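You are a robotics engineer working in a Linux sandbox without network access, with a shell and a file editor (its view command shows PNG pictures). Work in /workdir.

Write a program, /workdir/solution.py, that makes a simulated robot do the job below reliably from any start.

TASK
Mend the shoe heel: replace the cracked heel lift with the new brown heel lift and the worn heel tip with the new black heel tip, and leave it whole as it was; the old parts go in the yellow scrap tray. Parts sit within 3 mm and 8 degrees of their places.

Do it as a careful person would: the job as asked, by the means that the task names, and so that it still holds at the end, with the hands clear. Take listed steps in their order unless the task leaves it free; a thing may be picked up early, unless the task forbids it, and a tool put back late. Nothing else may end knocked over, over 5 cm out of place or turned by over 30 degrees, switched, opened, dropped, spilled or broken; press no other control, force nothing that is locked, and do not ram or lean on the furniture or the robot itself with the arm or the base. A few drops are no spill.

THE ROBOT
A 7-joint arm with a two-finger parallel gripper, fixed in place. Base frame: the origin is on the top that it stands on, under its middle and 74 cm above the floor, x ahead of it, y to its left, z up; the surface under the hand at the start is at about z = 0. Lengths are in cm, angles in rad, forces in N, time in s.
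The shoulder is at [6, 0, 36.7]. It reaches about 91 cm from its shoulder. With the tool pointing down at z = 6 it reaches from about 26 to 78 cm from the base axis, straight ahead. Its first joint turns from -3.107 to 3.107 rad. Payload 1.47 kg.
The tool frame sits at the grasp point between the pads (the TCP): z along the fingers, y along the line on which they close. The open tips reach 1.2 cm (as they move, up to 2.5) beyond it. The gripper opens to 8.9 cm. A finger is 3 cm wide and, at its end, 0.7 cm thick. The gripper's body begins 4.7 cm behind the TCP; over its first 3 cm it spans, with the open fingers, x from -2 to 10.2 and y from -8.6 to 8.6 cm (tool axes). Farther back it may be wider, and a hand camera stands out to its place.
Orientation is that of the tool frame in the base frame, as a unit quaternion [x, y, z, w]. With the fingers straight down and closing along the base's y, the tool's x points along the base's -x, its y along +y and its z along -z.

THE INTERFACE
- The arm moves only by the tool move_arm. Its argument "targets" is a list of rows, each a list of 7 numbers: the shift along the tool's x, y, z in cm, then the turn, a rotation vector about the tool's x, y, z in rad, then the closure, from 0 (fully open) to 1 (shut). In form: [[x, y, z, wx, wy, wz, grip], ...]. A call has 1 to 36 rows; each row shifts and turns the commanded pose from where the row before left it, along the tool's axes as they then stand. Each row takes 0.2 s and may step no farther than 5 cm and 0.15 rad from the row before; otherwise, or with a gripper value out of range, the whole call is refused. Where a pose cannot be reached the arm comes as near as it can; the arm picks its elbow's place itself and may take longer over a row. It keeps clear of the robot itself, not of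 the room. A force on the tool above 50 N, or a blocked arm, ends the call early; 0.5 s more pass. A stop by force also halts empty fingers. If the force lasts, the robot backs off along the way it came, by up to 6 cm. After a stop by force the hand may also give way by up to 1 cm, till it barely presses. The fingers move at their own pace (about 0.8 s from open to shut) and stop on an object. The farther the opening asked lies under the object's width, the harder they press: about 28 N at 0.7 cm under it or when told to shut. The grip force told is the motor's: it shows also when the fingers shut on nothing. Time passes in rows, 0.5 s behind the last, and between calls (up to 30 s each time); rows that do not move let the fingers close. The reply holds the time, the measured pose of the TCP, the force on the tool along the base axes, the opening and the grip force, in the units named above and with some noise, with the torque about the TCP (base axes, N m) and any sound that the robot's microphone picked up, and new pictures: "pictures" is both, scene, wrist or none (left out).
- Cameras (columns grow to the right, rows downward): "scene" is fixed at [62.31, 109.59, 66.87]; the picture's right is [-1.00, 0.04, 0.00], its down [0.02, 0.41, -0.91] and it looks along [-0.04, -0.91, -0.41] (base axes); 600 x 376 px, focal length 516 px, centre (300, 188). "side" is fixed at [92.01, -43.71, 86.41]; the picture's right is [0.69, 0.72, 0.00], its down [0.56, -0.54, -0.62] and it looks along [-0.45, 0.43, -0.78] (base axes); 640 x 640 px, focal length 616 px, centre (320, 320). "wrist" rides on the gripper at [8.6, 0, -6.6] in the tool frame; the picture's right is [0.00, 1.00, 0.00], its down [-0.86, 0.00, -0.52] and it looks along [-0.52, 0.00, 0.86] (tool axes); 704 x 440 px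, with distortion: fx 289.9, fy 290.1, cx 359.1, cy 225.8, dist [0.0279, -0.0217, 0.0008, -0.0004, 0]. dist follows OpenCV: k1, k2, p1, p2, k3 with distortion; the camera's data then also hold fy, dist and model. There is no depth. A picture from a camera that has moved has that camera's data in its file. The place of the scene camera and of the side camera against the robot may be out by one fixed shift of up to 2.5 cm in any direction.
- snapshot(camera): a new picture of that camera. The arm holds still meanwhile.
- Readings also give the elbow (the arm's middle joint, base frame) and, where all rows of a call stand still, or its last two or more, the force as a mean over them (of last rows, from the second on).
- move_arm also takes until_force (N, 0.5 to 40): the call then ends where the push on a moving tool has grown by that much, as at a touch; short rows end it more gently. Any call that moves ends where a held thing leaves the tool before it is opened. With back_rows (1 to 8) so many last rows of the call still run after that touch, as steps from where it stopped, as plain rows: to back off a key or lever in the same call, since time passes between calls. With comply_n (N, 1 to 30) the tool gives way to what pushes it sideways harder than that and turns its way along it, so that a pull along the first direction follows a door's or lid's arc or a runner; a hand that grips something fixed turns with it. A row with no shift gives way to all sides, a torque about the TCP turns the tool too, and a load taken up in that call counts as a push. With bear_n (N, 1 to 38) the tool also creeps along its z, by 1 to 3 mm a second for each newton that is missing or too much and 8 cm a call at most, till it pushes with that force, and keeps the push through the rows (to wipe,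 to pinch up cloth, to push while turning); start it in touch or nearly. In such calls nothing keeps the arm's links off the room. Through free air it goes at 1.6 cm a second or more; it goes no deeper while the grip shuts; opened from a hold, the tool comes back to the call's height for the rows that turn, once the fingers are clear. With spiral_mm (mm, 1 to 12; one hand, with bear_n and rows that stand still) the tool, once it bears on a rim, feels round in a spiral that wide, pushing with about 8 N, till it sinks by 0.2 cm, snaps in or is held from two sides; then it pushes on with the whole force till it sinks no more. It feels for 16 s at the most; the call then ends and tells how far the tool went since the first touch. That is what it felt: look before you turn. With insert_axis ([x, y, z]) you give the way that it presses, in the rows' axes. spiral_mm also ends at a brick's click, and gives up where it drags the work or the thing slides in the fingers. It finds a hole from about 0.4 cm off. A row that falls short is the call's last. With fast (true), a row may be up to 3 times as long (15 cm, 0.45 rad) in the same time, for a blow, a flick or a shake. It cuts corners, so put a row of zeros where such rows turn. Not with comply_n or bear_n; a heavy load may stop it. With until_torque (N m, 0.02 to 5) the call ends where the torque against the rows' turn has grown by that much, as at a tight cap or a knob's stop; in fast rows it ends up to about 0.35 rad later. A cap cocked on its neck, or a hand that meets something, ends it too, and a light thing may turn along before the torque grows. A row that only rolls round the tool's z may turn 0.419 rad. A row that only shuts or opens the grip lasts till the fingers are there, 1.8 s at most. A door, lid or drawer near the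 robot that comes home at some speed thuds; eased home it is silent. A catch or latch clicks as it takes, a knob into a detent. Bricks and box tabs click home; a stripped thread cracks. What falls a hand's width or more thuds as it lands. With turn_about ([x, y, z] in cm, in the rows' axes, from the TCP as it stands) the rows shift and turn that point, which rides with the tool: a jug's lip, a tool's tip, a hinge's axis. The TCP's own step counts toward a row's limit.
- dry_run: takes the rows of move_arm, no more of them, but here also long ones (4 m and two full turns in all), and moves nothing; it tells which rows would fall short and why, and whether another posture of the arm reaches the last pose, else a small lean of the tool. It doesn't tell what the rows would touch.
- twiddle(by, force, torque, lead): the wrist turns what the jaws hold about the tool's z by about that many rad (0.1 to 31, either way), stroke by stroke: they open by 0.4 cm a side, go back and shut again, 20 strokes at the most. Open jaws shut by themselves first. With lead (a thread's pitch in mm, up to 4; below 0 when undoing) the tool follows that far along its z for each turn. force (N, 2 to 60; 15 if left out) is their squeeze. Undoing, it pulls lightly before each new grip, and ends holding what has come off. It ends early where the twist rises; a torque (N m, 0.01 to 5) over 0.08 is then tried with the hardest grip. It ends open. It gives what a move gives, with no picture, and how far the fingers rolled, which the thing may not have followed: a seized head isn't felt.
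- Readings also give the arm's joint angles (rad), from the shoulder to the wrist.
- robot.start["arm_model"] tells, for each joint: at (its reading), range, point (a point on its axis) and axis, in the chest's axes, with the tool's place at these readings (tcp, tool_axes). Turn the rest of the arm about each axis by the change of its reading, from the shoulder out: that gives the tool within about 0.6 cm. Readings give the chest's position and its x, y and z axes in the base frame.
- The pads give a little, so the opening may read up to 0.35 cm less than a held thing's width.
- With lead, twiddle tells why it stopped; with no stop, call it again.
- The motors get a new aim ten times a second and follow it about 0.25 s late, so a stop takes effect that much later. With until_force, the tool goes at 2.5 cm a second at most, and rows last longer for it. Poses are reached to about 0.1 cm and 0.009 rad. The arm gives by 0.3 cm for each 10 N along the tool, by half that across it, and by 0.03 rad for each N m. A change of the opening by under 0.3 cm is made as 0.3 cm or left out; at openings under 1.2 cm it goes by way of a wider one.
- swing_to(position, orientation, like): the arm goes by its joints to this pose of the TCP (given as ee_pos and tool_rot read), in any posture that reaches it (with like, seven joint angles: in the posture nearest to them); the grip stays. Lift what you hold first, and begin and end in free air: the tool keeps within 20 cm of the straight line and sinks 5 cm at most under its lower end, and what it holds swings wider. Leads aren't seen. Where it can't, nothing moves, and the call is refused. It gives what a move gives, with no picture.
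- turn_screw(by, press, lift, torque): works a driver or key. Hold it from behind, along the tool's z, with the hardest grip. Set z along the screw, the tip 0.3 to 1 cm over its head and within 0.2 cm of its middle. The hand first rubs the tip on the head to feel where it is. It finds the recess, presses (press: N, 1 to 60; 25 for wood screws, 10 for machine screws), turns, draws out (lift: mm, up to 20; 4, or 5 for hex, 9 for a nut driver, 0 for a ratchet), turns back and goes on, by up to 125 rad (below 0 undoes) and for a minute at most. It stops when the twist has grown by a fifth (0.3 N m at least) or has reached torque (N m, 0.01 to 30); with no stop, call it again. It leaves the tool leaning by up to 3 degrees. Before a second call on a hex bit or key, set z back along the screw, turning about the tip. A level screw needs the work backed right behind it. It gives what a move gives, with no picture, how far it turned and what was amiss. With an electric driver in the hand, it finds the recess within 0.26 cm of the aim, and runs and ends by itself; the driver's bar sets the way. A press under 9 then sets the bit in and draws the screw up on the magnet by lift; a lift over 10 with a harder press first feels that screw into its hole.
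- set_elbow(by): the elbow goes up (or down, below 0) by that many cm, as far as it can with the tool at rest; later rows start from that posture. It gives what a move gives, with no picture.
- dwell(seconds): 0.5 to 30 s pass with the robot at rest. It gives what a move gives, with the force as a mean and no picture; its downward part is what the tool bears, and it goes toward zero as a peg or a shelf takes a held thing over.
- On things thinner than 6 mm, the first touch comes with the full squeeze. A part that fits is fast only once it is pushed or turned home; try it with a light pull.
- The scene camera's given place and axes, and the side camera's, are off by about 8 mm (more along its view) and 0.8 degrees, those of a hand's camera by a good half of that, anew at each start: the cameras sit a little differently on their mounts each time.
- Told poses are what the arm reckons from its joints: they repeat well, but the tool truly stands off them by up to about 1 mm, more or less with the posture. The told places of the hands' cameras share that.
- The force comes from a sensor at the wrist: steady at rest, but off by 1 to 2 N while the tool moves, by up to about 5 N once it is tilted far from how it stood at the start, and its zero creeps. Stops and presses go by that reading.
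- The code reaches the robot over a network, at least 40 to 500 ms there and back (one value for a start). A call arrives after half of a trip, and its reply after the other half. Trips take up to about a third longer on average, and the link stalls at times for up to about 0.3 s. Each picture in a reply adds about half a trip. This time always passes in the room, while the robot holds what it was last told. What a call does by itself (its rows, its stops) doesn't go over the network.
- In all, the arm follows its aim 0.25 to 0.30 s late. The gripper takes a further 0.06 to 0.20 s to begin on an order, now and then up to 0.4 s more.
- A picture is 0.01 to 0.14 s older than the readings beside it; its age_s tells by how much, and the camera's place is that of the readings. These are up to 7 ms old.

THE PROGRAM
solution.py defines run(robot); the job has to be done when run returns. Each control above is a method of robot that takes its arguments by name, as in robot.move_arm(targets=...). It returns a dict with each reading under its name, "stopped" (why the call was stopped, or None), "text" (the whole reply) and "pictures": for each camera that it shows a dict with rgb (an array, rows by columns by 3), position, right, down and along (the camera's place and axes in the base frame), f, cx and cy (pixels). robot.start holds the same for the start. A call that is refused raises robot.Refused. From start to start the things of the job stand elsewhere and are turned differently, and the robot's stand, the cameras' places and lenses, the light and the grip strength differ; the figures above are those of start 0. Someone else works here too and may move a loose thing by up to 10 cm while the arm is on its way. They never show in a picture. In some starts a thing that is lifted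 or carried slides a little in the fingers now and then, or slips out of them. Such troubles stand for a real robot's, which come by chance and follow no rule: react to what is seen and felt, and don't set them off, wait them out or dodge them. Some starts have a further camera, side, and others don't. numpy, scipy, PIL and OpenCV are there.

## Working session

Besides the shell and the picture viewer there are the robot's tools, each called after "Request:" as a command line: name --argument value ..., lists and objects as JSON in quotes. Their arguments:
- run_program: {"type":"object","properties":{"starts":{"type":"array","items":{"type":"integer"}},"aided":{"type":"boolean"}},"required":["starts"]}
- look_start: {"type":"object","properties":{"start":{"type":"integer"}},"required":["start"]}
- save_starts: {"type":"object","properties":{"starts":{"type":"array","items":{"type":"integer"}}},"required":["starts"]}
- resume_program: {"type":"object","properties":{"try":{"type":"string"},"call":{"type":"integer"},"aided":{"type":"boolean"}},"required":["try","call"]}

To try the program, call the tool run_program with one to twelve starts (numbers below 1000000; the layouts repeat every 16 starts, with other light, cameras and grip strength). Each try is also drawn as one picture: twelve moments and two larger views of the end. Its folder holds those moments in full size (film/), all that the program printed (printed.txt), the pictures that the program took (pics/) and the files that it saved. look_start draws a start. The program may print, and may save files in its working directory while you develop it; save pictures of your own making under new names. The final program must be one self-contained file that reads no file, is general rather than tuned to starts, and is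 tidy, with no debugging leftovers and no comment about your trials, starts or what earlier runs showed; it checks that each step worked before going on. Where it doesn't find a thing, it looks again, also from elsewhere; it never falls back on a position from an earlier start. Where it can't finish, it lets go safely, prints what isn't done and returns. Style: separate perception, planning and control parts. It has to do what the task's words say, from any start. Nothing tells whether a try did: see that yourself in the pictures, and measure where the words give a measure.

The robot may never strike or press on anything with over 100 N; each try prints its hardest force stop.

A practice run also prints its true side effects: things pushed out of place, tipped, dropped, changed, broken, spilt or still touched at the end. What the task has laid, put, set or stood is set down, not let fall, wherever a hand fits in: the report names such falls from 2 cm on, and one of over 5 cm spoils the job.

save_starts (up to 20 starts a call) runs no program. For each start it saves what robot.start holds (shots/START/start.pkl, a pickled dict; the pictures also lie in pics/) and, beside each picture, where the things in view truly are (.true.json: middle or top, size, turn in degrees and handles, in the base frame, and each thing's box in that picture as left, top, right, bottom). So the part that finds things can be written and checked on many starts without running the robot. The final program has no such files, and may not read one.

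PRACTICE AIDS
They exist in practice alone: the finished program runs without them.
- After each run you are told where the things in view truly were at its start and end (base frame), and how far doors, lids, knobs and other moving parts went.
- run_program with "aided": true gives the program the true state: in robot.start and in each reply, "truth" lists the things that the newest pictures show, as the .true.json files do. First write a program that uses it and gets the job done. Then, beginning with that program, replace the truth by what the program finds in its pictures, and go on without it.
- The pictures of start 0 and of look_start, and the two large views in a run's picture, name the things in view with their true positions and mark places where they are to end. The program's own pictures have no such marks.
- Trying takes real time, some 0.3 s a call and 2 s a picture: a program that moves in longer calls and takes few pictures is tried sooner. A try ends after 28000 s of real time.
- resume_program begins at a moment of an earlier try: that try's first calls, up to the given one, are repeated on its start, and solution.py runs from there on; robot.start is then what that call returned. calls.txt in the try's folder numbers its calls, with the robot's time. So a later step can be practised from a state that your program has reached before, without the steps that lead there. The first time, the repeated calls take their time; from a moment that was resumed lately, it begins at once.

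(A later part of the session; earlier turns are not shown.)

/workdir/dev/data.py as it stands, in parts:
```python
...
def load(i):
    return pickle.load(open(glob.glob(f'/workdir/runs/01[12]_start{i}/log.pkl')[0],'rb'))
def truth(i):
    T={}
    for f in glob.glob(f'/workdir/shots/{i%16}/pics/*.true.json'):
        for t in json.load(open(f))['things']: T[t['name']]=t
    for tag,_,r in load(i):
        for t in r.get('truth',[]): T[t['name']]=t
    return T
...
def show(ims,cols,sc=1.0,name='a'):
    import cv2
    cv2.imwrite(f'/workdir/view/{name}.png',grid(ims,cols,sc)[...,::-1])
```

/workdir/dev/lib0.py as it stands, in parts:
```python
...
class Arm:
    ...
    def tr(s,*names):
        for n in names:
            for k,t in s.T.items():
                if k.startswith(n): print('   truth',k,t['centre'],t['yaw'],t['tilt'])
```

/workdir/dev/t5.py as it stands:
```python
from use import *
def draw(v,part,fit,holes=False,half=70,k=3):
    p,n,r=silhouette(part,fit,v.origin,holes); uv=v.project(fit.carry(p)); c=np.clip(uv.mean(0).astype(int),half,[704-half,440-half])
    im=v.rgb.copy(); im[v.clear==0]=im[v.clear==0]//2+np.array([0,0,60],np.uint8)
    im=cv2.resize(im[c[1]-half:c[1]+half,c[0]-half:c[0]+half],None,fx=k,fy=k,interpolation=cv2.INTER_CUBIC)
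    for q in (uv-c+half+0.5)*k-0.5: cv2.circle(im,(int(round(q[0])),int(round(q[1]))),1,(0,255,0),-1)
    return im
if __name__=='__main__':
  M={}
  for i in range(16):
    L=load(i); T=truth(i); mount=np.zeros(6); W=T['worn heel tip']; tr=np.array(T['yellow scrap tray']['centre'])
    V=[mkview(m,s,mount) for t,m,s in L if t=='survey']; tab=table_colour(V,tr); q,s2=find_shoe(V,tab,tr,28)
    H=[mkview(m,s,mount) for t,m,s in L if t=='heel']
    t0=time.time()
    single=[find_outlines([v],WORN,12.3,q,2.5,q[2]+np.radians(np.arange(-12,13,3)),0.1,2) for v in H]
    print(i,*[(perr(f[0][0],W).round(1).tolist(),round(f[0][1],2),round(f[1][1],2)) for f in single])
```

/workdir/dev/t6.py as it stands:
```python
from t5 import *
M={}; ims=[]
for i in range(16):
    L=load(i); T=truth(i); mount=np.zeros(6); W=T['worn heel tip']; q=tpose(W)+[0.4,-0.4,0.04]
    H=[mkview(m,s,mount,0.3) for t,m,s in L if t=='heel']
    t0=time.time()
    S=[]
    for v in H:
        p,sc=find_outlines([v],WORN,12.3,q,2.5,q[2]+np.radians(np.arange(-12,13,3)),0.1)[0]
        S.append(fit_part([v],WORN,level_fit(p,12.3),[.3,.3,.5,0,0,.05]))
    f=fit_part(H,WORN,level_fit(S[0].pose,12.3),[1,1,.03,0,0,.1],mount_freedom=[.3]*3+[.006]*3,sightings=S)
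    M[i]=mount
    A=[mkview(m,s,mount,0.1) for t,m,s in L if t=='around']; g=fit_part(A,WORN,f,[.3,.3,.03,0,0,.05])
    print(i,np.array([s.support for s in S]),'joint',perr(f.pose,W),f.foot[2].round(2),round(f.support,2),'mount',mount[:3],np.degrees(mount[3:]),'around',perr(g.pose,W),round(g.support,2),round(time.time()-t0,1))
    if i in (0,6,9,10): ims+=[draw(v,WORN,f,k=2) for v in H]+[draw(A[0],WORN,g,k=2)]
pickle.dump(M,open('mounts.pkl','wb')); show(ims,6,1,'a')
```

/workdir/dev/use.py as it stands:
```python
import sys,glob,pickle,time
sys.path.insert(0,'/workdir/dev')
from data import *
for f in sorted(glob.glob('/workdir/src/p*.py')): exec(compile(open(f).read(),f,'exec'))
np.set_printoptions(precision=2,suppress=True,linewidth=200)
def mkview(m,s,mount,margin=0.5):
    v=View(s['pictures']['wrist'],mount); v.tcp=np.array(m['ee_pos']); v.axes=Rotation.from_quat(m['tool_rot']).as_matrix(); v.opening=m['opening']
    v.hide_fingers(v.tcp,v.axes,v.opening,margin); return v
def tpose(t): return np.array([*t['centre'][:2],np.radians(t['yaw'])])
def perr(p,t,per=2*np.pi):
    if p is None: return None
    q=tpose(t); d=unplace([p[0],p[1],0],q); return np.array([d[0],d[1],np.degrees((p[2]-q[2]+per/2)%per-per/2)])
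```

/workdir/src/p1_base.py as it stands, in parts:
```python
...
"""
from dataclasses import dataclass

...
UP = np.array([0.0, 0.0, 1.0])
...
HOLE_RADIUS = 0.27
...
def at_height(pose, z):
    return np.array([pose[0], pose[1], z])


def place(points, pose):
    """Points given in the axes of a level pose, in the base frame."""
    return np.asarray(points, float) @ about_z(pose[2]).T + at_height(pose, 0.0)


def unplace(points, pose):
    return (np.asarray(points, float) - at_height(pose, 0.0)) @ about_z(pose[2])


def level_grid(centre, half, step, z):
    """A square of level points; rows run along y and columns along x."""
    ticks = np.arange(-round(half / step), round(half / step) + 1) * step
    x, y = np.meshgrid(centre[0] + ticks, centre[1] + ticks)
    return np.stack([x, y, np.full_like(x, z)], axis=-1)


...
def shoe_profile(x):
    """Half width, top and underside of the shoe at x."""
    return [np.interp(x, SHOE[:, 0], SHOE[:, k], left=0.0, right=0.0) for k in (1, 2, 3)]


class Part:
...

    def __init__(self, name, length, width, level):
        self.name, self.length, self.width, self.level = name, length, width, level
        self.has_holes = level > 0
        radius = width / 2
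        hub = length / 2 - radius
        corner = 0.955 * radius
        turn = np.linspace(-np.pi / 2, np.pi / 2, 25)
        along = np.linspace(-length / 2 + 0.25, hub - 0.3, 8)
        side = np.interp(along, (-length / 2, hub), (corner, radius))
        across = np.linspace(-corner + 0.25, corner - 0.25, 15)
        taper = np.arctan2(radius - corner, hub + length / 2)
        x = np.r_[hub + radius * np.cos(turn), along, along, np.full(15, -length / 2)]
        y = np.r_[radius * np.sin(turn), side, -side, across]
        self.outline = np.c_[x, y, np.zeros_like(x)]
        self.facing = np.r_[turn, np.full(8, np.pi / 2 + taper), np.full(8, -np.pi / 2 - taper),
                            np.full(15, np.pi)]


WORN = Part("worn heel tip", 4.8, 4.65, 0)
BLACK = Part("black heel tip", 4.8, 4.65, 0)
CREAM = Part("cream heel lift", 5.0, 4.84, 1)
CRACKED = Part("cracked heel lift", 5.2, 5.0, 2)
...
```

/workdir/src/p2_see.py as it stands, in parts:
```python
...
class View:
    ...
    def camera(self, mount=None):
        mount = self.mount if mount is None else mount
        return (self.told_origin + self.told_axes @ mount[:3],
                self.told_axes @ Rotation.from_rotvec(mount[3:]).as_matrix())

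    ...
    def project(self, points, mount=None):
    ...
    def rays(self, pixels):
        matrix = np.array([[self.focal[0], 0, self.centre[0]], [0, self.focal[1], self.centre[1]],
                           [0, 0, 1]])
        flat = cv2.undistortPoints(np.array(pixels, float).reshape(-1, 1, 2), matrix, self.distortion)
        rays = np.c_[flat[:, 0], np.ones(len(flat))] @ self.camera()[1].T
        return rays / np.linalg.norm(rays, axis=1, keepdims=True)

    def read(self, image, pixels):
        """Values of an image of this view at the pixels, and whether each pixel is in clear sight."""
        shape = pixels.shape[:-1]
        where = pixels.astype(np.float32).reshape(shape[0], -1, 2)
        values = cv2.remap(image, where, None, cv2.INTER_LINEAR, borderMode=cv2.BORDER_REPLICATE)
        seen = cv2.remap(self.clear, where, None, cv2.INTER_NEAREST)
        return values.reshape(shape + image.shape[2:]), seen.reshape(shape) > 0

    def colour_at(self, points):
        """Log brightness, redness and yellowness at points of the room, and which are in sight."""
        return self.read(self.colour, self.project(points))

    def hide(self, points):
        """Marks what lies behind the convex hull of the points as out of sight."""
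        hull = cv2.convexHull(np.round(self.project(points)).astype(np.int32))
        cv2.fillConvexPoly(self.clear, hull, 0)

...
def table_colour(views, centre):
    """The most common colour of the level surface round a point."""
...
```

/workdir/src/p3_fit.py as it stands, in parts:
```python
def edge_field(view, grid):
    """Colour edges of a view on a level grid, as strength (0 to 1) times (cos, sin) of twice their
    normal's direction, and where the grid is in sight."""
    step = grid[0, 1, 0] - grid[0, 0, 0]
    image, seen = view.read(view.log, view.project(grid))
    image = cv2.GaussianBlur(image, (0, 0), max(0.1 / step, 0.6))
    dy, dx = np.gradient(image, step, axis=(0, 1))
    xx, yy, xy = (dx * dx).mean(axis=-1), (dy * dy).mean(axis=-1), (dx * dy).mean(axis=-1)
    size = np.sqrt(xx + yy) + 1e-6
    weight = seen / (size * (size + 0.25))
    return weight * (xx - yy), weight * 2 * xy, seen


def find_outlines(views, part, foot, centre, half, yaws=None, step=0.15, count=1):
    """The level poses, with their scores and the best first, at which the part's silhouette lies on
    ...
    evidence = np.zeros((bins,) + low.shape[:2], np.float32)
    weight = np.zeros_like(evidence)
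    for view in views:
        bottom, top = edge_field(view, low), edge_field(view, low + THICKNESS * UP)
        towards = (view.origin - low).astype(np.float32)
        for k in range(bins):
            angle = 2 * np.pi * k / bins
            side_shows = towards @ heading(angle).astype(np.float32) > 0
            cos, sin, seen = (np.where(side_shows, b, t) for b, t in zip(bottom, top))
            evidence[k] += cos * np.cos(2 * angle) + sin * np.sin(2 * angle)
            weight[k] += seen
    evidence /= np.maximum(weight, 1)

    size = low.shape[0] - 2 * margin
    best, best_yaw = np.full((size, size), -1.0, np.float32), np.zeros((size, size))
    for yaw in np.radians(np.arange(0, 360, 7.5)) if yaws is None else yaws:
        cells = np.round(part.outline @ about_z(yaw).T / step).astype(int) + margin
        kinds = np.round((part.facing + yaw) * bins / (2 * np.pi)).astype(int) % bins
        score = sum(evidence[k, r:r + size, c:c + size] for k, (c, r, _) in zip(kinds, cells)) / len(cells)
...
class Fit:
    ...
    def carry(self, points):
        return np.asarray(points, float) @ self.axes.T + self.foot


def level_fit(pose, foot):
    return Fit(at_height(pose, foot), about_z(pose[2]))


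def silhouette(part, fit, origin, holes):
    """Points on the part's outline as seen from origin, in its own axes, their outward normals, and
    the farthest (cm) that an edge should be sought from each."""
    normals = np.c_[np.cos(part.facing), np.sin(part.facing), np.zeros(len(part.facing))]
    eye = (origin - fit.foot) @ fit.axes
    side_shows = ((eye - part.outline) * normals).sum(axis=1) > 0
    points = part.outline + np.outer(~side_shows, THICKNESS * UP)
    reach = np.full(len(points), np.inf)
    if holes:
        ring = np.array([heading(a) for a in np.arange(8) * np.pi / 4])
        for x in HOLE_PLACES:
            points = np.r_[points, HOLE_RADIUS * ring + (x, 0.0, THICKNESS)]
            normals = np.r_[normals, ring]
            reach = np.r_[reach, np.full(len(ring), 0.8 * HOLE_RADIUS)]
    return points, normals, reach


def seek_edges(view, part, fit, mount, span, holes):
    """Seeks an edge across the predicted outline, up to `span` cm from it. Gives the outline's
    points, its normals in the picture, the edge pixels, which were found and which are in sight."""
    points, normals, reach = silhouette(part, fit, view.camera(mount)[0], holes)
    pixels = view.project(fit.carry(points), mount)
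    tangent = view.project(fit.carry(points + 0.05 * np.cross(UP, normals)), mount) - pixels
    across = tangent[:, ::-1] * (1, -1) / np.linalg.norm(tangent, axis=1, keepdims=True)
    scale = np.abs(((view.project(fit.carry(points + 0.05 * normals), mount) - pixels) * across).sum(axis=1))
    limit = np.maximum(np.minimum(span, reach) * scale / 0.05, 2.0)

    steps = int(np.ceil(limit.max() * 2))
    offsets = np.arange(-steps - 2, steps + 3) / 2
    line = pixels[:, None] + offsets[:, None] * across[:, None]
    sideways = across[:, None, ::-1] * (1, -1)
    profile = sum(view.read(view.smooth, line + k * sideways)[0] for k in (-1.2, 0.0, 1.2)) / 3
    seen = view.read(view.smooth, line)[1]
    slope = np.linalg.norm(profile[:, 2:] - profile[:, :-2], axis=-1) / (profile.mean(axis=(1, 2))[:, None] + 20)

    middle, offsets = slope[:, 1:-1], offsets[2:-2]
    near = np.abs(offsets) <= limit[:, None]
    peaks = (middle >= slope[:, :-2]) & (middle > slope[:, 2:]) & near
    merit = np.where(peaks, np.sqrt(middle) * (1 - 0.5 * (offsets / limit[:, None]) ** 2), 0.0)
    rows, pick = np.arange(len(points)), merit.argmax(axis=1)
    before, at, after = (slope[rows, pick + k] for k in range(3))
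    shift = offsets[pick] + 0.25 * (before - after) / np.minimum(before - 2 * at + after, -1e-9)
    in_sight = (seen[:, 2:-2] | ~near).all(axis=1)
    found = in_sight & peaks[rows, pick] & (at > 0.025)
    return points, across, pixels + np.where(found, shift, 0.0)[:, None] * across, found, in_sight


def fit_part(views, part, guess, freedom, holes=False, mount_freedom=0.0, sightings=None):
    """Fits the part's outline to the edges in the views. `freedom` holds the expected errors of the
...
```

View /workdir/view/a.png

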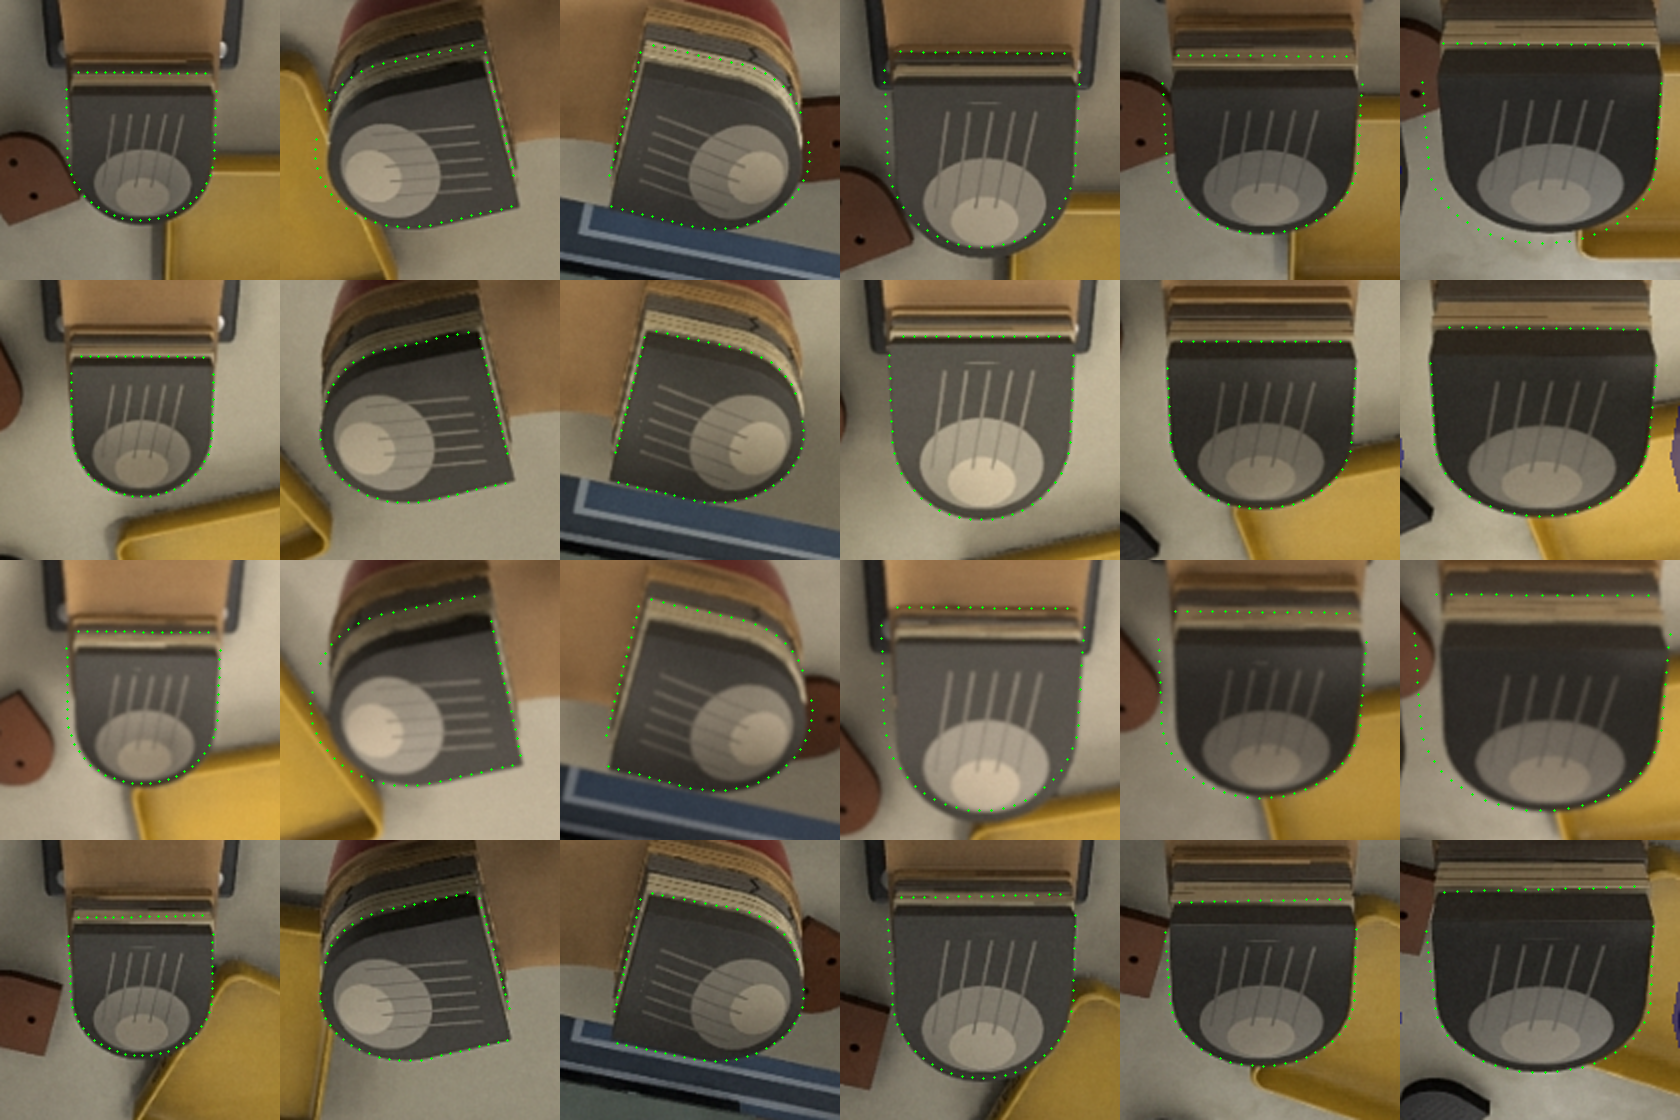

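```bash
cd /workdir/src; python - <<'E'
s=open('p3_fit.py').read()
s=s.replace('''    """Colour edges of a view on a level grid, as strength (0 to 1) times (cos, sin) of twice their
    normal's direction, and where the grid is in sight."""''','''    """Colour edges of a view on a level grid: their strength (0 to 1) times the cos and sin of twice
    their normal's direction, the brightness slope along x and y, and where the grid is in sight."""''')
s=s.replace("return weight * (xx - yy), weight * 2 * xy, seen","return weight * (xx - yy), weight * 2 * xy, dx.sum(axis=-1), dy.sum(axis=-1), seen")
s=s.replace('''            cos, sin, seen = (np.where(side_shows, b, t) for b, t in zip(bottom, top))
            evidence[k] += cos * np.cos(2 * angle) + sin * np.sin(2 * angle)
''','''            cos, sin, dx, dy, seen = (np.where(side_shows, b, t) for b, t in zip(bottom, top))
            aligned = cos * np.cos(2 * angle) + sin * np.sin(2 * angle)
            against = part.dark & (dx * np.cos(angle) + dy * np.sin(angle) < 0)
            evidence[k] += np.where(against, 0.25 * aligned, aligned)
''')
s=s.replace('''    across = tangent[:, ::-1] * (1, -1) / np.linalg.norm(tangent, axis=1, keepdims=True)
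    scale = np.abs(((view.project(fit.carry(points + 0.05 * normals), mount) - pixels) * across).sum(axis=1))
    limit = np.maximum(np.minimum(span, reach) * scale / 0.05, 2.0)
''','''    across = tangent[:, ::-1] * (1, -1) / np.linalg.norm(tangent, axis=1, keepdims=True)
    scale = ((view.project(fit.carry(points + 0.05 * normals), mount) - pixels) * across).sum(axis=1) / 0.05
    across *= np.sign(scale)[:, None]
    limit = np.maximum(np.minimum(span, reach) * np.abs(scale), 2.0)
''')
s=s.replace('''    slope = np.linalg.norm(profile[:, 2:] - profile[:, :-2], axis=-1) / (profile.mean(axis=(1, 2))[:, None] + 20)
''','''    change = (profile[:, 2:] - profile[:, :-2]) / (profile.mean(axis=(1, 2), keepdims=True) + 20)
    slope = np.linalg.norm(change, axis=-1)
''')
s=s.replace('''    rows, pick = np.arange''','''    merit[dark_inside[:, None] & (change[:, 1:-1].sum(axis=-1) < 0)] *= 0.3
    rows, pick = np.arange''')
s=s.replace('''    points, normals, reach = silhouette(part, fit, view.camera(mount)[0], holes)
''','''    points, normals = silhouette(part, fit, view.camera(mount)[0], holes)
    on_hole = np.arange(len(points)) >= len(part.outline)
    reach, dark_inside = np.where(on_hole, 0.8 * HOLE_RADIUS, np.inf), on_hole | part.dark
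''')
s=s.replace('''    """Points on the part's outline as seen from origin, in its own axes, their outward normals, and
    the farthest (cm) that an edge should be sought from each."""''','''    """Points on the part's outline as seen from origin, then on its holes, and their outward normals,
    in the part's own axes."""''')
s=s.replace("    reach = np.full(len(points), np.inf)\n","").replace("            reach = np.r_[reach, np.full(len(ring), 0.8 * HOLE_RADIUS)]\n","").replace("return points, normals, reach","return points, normals")
open('p3_fit.py','w').write(s)
s=open('p1_base.py').read()
s=s.replace("def __init__(self, name, length, width, level):\n        self.name, self.length, self.width, self.level = name, length, width, level","def __init__(self, name, length, width, level, dark=True):\n        self.name, self.length, self.width, self.level, self.dark = name, length, width, level, dark")
s=s.replace('4.84, 1)','4.84, 1, dark=False)')
open('p1_base.py','w').write(s)
E
cd ../dev; sed -i 's/p,n,r=silhouette/p,n=silhouette/' t5.py
python - <<'E'
s=open('t6.py').read()
s=s.replace('''        p,sc=find_outlines([v],WORN,12.3,q,2.5,q[2]+np.radians(np.arange(-12,13,3)),0.1)[0]
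        S.append(fit_part([v],WORN,level_fit(p,12.3),[.3,.3,.5,0,0,.05]))''','''        (p,sc),z=max(((find_outlines([v],WORN,z,q,2.5,q[2]+np.radians(np.arange(-12,13,3)),0.1)[0],z) for z in 12.3+np.arange(-3,4)*0.4),key=lambda x:x[0][1])
        S.append(fit_part([v],WORN,level_fit(p,z),[.3,.3,.5,0,0,.05]))''')
open('t6.py','w').write(s)
E
python t6.py
```

```text
0 [0.95 0.88 0.98 0.93 0.98] joint [ 0.01  0.03 -0.2 ] 12.29 0.94 mount [ 0.08  0.17 -0.75] [-0.15  0.25  0.2 ] around [-0.06  0.03  0.24] 0.89 0.7
1 [0.93 0.91 0.98 0.98 1.  ] joint [ 0.07 -0.04  0.06] 12.29 0.96 mount [ 0.1  -0.2  -0.75] [-0.09  0.04  0.35] around [ 0.02 -0.03 -0.49] 0.96 0.7
2 [1.   0.91 0.96 0.95 1.  ] joint [-0.01 -0.01 -0.2 ] 12.3 0.96 mount [ 0.11  0.05 -0.01] [0.09 0.04 0.04] around [-0.02 -0.02 -0.79] 0.88 0.7
3 [1.   0.89 0.98 1.   1.  ] joint [ 0.1   0.03 -0.06] 12.3 0.96 mount [0.1  0.01 0.33] [0.09 0.54 0.45] around [ 0.07  0.01 -0.68] 0.91 0.7
4 [0.96 0.91 0.93 0.96 0.95] joint [ 0.04 -0.01  0.01] 12.3 0.95 mount [ 0.41 -0.15  0.43] [-0.25  0.34 -0.22] around [-0.03 -0.01  0.59] 0.95 0.7
5 [1.   0.91 0.8  0.98 0.95] joint [ 0.06 -0.06  0.01] 12.3 0.91 mount [ 0.32 -0.12  0.26] [-0.45 -0.06  0.06] around [ 0.   -0.08 -0.93] 0.84 0.7
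6 [0.95 0.93 0.98 0.98 1.  ] joint [ 0.09 -0.02 -0.06] 12.29 0.96 mount [-0.1   0.36 -0.69] [-0.06  0.16 -0.06] around [ 0.04 -0.02 -0.81] 0.91 0.7
7 [0.89 0.84 0.98 0.91 1.  ] joint [-0.09  0.03  0.19] 12.3 0.93 mount [-0.3  -0.18  0.12] [-0.38 -0.2   0.03] around [-0.14  0.02 -0.17] 0.91 0.7
8 [1.   0.88 0.98 1.   0.98] joint [ 0.04 -0.08 -0.  ] 12.3 0.96 mount [-0.42  0.26 -0.02] [-0.05 -0.06 -0.13] around [ 0.02 -0.1  -0.22] 0.88 0.7
9 [0.93 0.93 1.   0.88 1.  ] joint [-0.06 -0.14 -0.17] 12.29 0.95 mount [-0.39  0.38 -0.59] [-0.38 -0.03 -0.34] around [-0.08 -0.15 -0.42] 0.98 0.7
10 [0.89 0.88 0.93 0.96 1.  ] joint [ 0.07  0.06 -0.27] 12.3 0.94 mount [-0.08 -0.59 -0.91] [ 0.31 -0.11 -0.22] around [0.08 0.08 0.54] 0.89 0.7
11 [0.93 0.93 0.98 1.   1.  ] joint [ 0.11 -0.   -0.08] 12.3 0.96 mount [-0.28  0.56 -0.02] [0.04 0.33 0.08] around [ 0.13 -0.01 -0.17] 1.0 0.7
12 [0.98 0.86 0.98 0.98 1.  ] joint [-0.02 -0.03  0.11] 12.3 0.95 mount [ 0.13  0.   -0.18] [ 0.11  0.39 -0.03] around [-0.   -0.05 -0.71] 0.86 0.7
13 [0.75 0.89 0.98 0.88 0.96] joint [ 0.02  0.02 -0.06] 12.3 0.9 mount [-0.19  0.05 -0.27] [-0.36 -0.11 -0.25] around [ 0.01  0.01 -0.66] 0.84 0.7
14 [0.96 0.88 0.98 1.   0.95] joint [ 0.06 -0.02  0.24] 12.3 0.95 mount [-0.05 -0.13 -0.17] [ 0.32 -0.13  0.14] around [-0.05 -0.03 -0.03] 0.8 0.7
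15 [0.93 0.91 0.77 0.96 0.98] joint [-0.08 -0.02 -0.05] 12.3 0.92 mount [ 0.06 -0.54 -0.69] [ 0.16 -0.42 -0.18] around [-0.08 -0.02  0.22] 0.96 0.7
```

```bash
cd /workdir/dev; cat > t7.py <<'E'
from t5 import *
M=pickle.load(open('mounts.pkl','rb'))
def hide_shoe(v,heel):
    xs=np.r_[SHOE[:,0]]
    for a,b in zip(xs[:-1],xs[1:]):
        pts=[(x,s*(w+0.2),z) for x in (a,b) for w,t,u in [shoe_profile(x)] for s in (1,-1) for z in (t,u)]
        v.hide(place(pts,heel))
    v.hide(place(np.r_[BROWN.outline+9*UP,BROWN.outline+HEEL_TOP*UP],heel))
def looks(v,f,part,tab):
    g=level_grid((0,0),2.0,0.2,THICKNESS).reshape(-1,3); g=g[(np.hypot(np.maximum(g[:,0],0),g[:,1])<1.9)]
    c,s=v.colour_at(f.carry(g)); ring=part.outline*1.6; r,rs=v.colour_at(f.carry(ring))
    if s.mean()<0.8 or rs.sum()<10: return None
    c=c[s]; patch=np.hypot(g[s,0]-1.1,g[s,1])<0.7
    return np.r_[np.median(c,0)-[np.median(r[rs,0]),tab[1],tab[2]],np.median(c[patch,0])-np.percentile(c[:,0],20)]
if __name__=='__main__':
  for i in range(16):
    L=load(i); T=truth(i); mount=M[i]; tr=np.array(T['yellow scrap tray']['centre']); heel=tpose(T['worn heel tip'])
    V=[mkview(m,s,mount,0.15) for t,m,s in L if t=='survey']; tab=table_colour(V,tr)
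    for v in V: hide_shoe(v,heel)
    t0=time.time()
    C=find_outlines(V,CREAM,0,(tr[:2]+heel[:2])/2,32,step=0.2,count=5); t1=time.time()-t0
    out=[]
    for p,sc in C:
        n=min(('brown heel lift','black heel tip'),key=lambda n:np.hypot(*perr(p,T[n])[:2])); part=BROWN if n[1]=='r' else BLACK
        f=fit_part(V,part,level_fit(p,0),[.4,.4,.15,0,0,.2]); e=perr(f.pose,T[n])
        lk=[x for x in (looks(v,f,part,tab) for v in V) if x is not None]
        out.append(f"{n[:5] if np.hypot(*e[:2])<2 else '-'} {sc:.2f} s{f.support:.2f} "+(f"v{f.in_sight:.1f} {e.round(1)} {np.median(lk,0) if lk else ''}" if np.hypot(*e[:2])<2 else ''))
    print(i,round(t1,1),' | '.join(out))
E
python t7.py
```

```text
0 0.5 brown 0.79 s1.00 v1.0 [-0.1 -0.1 -0.2] [-0.8   0.4   0.24  0.01] | black 0.79 s1.00 v0.6 [ 0. -0. -0.] [-1.01 -0.05 -0.16  0.04] | - 0.48 s0.72  | - 0.39 s0.61  | - 0.38 s0.83 
1 0.4 black 0.77 s1.00 v0.9 [ 0.1 -0.1 -0.5] [-1.03 -0.03 -0.1   0.04] | brown 0.76 s0.99 v0.8 [-0.1 -0.   0.2] [-0.8   0.41  0.26  0.06] | - 0.46 s0.71  | - 0.42 s0.80  | - 0.40 s0.68 
2 0.4 black 0.79 s1.00 v0.8 [ 0.1 -0.1  0.4] [-1.02 -0.02 -0.1   0.  ] | brown 0.75 s0.98 v0.8 [-0.1 -0.1 -0.1] [-0.68  0.37  0.19 -0.02] | - 0.38 s0.51  | - 0.37 s0.69  | - 0.37 s0.50 
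3 0.4 black 0.82 s1.00 v1.0 [-0.   0.2 -0.3] [-1.05 -0.02 -0.11  0.03] | brown 0.76 s0.99 v1.0 [0.1 0.2 0.4] [-0.65  0.35  0.17  0.01] | - 0.46 s0.50  | - 0.41 s0.43  | - 0.39 s0.79 
4 0.4 black 0.80 s1.00 v0.7 [-0.1  0.   0.2] [-1.03 -0.02 -0.09  0.04] | brown 0.79 s0.95 v1.0 [-0.1  0.  -0.3] [-0.79  0.4   0.26 -0.  ] | - 0.47 s0.68  | - 0.42 s0.85  | - 0.39 s0.57 
5 0.4 brown 0.74 s0.86 v0.9 [-0.  -0.1  0.5] [-0.77  0.4   0.25  0.01] | black 0.67 s0.89 v0.7 [-0.1  0.  -0.4] [-1.16 -0.02 -0.1   0.27] | - 0.45 s0.47  | - 0.35 s0.54  | - 0.35 s0.48 
6 0.4 black 0.80 s0.99 v0.9 [-0.1 -0.   0.2] [-1.11 -0.02 -0.1   0.05] | brown 0.75 s0.91 v1.0 [ 0.1 -0.   0.6] [-0.81  0.41  0.28  0.05] | - 0.46 s0.70  | - 0.40 s0.80  | - 0.38 s0.52 
7 0.4 black 0.80 s0.77 v1.0 [-0.2  0.1  0.2] [-1.11 -0.01 -0.1   0.03] | brown 0.62 s0.91 v0.3 [-0.  -0.3 -0.1] [-0.53  0.37  0.2  -0.03] | - 0.48 s0.67  | - 0.41 s0.60  | - 0.38 s0.67 
8 0.4 black 0.78 s0.82 v0.8 [-0.3  0.2  1.4] [-1.08 -0.03 -0.12  0.07] | brown 0.60 s0.69 v0.8 [0.2 0.2 1.2] [-0.89  0.4   0.27  0.12] | - 0.51 s0.69  | - 0.38 s0.46  | - 0.35 s0.75 
9 0.4 black 0.78 s1.00 v0.8 [ 0.2 -0.  -1. ] [-1.06 -0.02 -0.1   0.03] | brown 0.76 s0.91 v1.0 [-0.2  0.1 -0.9] [-0.78  0.4   0.26  0.  ] | - 0.46 s0.69  | - 0.40 s0.76  | - 0.40 s0.49 
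10 0.4 black 0.80 s1.00 v0.8 [-0.1  0.   0.2] [-1.08 -0.03 -0.12  0.03] | brown 0.76 s0.97 v1.0 [-0.1  0.   0.1] [-0.79  0.4   0.26  0.01] | - 0.49 s0.70  | - 0.39 s0.86  | - 0.37 s0.47 
11 0.4 brown 0.80 s0.97 v1.0 [0.  0.  0.4] [-0.81  0.41  0.27  0.02] | black 0.78 s1.00 v0.9 [-0.1  0.1  0.4] [-0.99 -0.03 -0.11  0.  ] | - 0.46 s0.57  | - 0.42 s0.59  | - 0.40 s0.86 
12 0.4 black 0.79 s1.00 v0.8 [-0.2 -0.1  0.1] [-0.98 -0.02 -0.1   0.05] | brown 0.74 s0.96 v0.8 [-0.1  0.1  0.4] [-0.75  0.4   0.27 -0.  ] | - 0.39 s0.61  | - 0.39 s0.79  | - 0.36 s0.75 
13 0.4 black 0.80 s1.00 v1.0 [-0.1  0.  -0.7] [-1.08 -0.02 -0.11  0.02] | brown 0.74 s0.91 v1.0 [-0.1 -0.1 -0.2] [-0.72  0.36  0.17  0.  ] | - 0.48 s0.65  | - 0.37 s0.96  | - 0.37 s0.47 
14 0.4 brown 0.78 s0.77 v0.8 [-0.1  0.  -0.2] [-0.65  0.41  0.26  0.02] | black 0.77 s0.98 v0.8 [-0.1  0.   0.1] [-0.99 -0.02 -0.1   0.03] | - 0.43 s0.62  | - 0.34 s0.65  | - 0.33 s0.80 
15 0.4 black 0.78 s1.00 v0.9 [-0.  -0.1  0.1] [-1.09 -0.02 -0.11  0.03] | brown 0.74 s0.93 v0.5 [-0.1 -0.1  1.6] [-0.77  0.38  0.21  0.1 ] | - 0.48 s0.70  | - 0.42 s0.50  | - 0.41 s0.90 
```

```bash
cd /workdir/src; cat > p4_room.py <<'E'

def stereo_points(views):
    """Points of the room, triangulated from features that two views share."""
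    sift = cv2.SIFT_create(contrastThreshold=0.02)
    features = [sift.detectAndCompute(cv2.cvtColor(view.rgb, cv2.COLOR_RGB2GRAY), view.clear) for view in views]
    points = [np.zeros((0, 3))]
    for i, j in combinations(range(len(views)), 2):
        (keys_i, codes_i), (keys_j, codes_j) = features[i], features[j]
        base = views[j].origin - views[i].origin
        if min(len(keys_i), len(keys_j)) < 2 or np.linalg.norm(base) < 5:
            continue
        pairs = [first for first, second in cv2.BFMatcher().knnMatch(codes_i, codes_j, k=2)
                 if first.distance < 0.75 * second.distance]
        if not pairs:
            continue
        a = views[i].rays([keys_i[pair.queryIdx].pt for pair in pairs])
        b = views[j].rays([keys_j[pair.trainIdx].pt for pair in pairs])
        normal = np.cross(a, b)
        sine = np.maximum(np.linalg.norm(normal, axis=1), 1e-6)
        along_a = (np.cross(base, b) * normal).sum(axis=1) / sine ** 2
        along_b = (np.cross(base, a) * normal).sum(axis=1) / sine ** 2
        good = (np.abs(normal @ base) / sine < 0.3) & (sine > 0.05) & (np.minimum(along_a, along_b) > 10)
        points.append((views[i].origin + along_a[:, None] * a)[good])
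    return np.concatenate(points)


def find_board(views, heel):
    """Points that cover the largest flat thing standing on the table, such as the leaflet."""
    points = stereo_points(views)
    local = unplace(points, heel)
    on_shoe = (np.abs(local[:, 1]) < 6) & (np.abs(local[:, 0] + 10) < 15)
    points = points[(points[:, 2] > 2) & (points[:, 2] < 32) & ~on_shoe & (np.hypot(*points[:, :2].T) > 22)]
    best = np.zeros((0, 3))
    if len(points) >= 3:
        for a, b, c in points[np.random.default_rng(0).integers(len(points), size=(500, 3))]:
            normal = np.cross(b - a, c - a)
            size = np.linalg.norm(normal)
            if size > 10 and abs(normal[2]) < 0.85 * size:
                near = points[np.abs((points - a) @ normal) < 0.6 * size]
                best = max(best, near, key=len)
    if len(best) < 12:
        return np.zeros((0, 3))
    middle = np.median(best, axis=0)
    best = best[np.linalg.norm(best - middle, axis=1) < 30]
    normal = np.linalg.svd(best - best.mean(axis=0), full_matrices=False)[2][2]
    sideways = np.cross(UP, normal) / np.hypot(*normal[:2])
    upward = np.cross(normal, sideways)
    across, height = (best - middle) @ sideways, best[:, 2]
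    u, z = np.meshgrid(np.arange(across.min() - 3, across.max() + 3.5), np.arange(0, max(height.max() + 3, 27)))
    return middle + np.outer(u, sideways) + np.outer((z - middle[2]) / upward[2], upward)


def bare_table(views, table, centre):
    """A level grid round a point, and how far each of its points lies within bare table top."""
    step = 0.5
    grid = level_grid(centre, 40.0, step, 0.0)
    votes, count = np.zeros(grid.shape[:2]), np.zeros(grid.shape[:2])
    for view in views:
        colour, seen = view.colour_at(grid)
        tint = colour - table
        votes += seen & (np.hypot(tint[..., 1], tint[..., 2]) < 0.075) & (tint[..., 0] > -0.6)
        count += seen
    bare = ((votes >= 2) & (votes > 0.7 * count)).astype(np.uint8)
    _, labels = cv2.connectedComponents(bare)
    around = labels[(np.linalg.norm(grid - at_height(centre, 0.0), axis=-1) < 18) & (bare > 0)]
    joined = labels == (np.bincount(around).argmax() if len(around) else -1)
    return grid, step * cv2.distanceTransform(np.pad(joined, 1).astype(np.uint8), cv2.DIST_L2, 5)[1:-1, 1:-1]

E
sed -i 's/^from dataclasses import dataclass/from dataclasses import dataclass\nfrom itertools import combinations, product/' p1_base.py
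cd ../dev; cat > t8.py <<'E'
from t7 import *
ims=[]
for i in range(16):
    L=load(i); T=truth(i); mount=M[i]; tr=np.array(T['yellow scrap tray']['centre']); heel=tpose(T['worn heel tip'])
    V=[mkview(m,s,mount,0.15) for t,m,s in L if t=='survey']; tab=table_colour(V,tr)
    t0=time.time(); P=stereo_points(V); B=find_board(V,heel); t1=time.time()-t0
    for v in V: hide_shoe(v,heel)
    g,d=bare_table(V,tab,tr)
    lp=tpose(T['leaflet']); b=unplace(B,lp)
    print(i,len(P),round(t1,1),'x',b[:,0].min().round(1) if len(b) else None,b[:,0].max().round(1) if len(b) else None,'foot y',b[b[:,2]<.5][[0,-1],1] if len(b) else None,'top',b[-1] if len(b) else None)
    im=np.dstack([np.clip(d*20+60*(d>0),0,255).astype(np.uint8)]*3); im=cv2.resize(im,None,fx=2.5,fy=2.5)
    def px(p): return tuple(int(x) for x in (np.array(p[:2])-g[0,0,:2])*5)
    for p in B: cv2.circle(im,px(p),0,(0,120,0),-1)
    for p in P[P[:,2]>2]: cv2.circle(im,px(p),1,(255,int(min(p[2]*9,255)),0),-1)
    cv2.polylines(im,[np.array([px(p) for p in place([(21,9.65,0),(-21,9.65,0),(-21,-9.65,0),(21,-9.65,0)],lp)])],True,(0,100,255))
    ims.append(im[::-1])
show(ims,4,1,'a')
E
python t8.py
```

```text
0 175 0.6 x -20.2 21.9 foot y [-8.11 -7.65] top [-20.08   7.2   26.  ]
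1 223 0.6 x -22.7 23.3 foot y [-11.3  -11.45] top [23.31  3.53 26.  ]
2 203 0.7 x -24.3 22.8 foot y [-8.13 -7.83] top [-24.21   6.84  26.  ]
3 175 0.5 x -22.2 21.8 foot y [-9.91 -9.92] top [-22.16   4.69  26.  ]
4 329 0.6 x -19.1 23.1 foot y [ -9.35 -10.  ] top [23.1   4.92 26.  ]
5 254 0.5 x -17.3 22.7 foot y [-11.26 -11.39] top [22.75  3.64 26.  ]
6 184 0.5 x -22.2 22.9 foot y [-8.55 -8.77] top [-22.16   6.18  26.  ]
7 180 0.4 x -20.0 23.0 foot y [-10.27 -10.16] top [22.97  4.67 26.  ]
8 125 0.5 x -23.5 22.7 foot y [-11.05 -10.45] top [22.51  5.12 26.  ]
9 206 0.4 x -17.3 22.8 foot y [-9.64 -9.99] top [-17.3    5.27  26.  ]
10 201 0.5 x -20.3 23.7 foot y [-9.04 -9.05] top [23.71  5.97 26.  ]
11 203 0.5 x -22.3 21.7 foot y [-10.46 -10.64] top [21.74  4.48 26.  ]
12 301 0.5 x -20.4 23.7 foot y [-10.22 -10.43] top [-20.4    4.67  26.  ]
13 213 0.4 x -23.2 21.9 foot y [-7.94 -7.59] top [-23.12   7.28  26.  ]
14 399 0.5 x -20.0 23.1 foot y [-10.15  -9.97] top [22.99  5.48 27.  ]
15 147 0.4 x -19.3 21.9 foot y [-10.8  -11.35] top [-19.34   3.68  26.  ]
```

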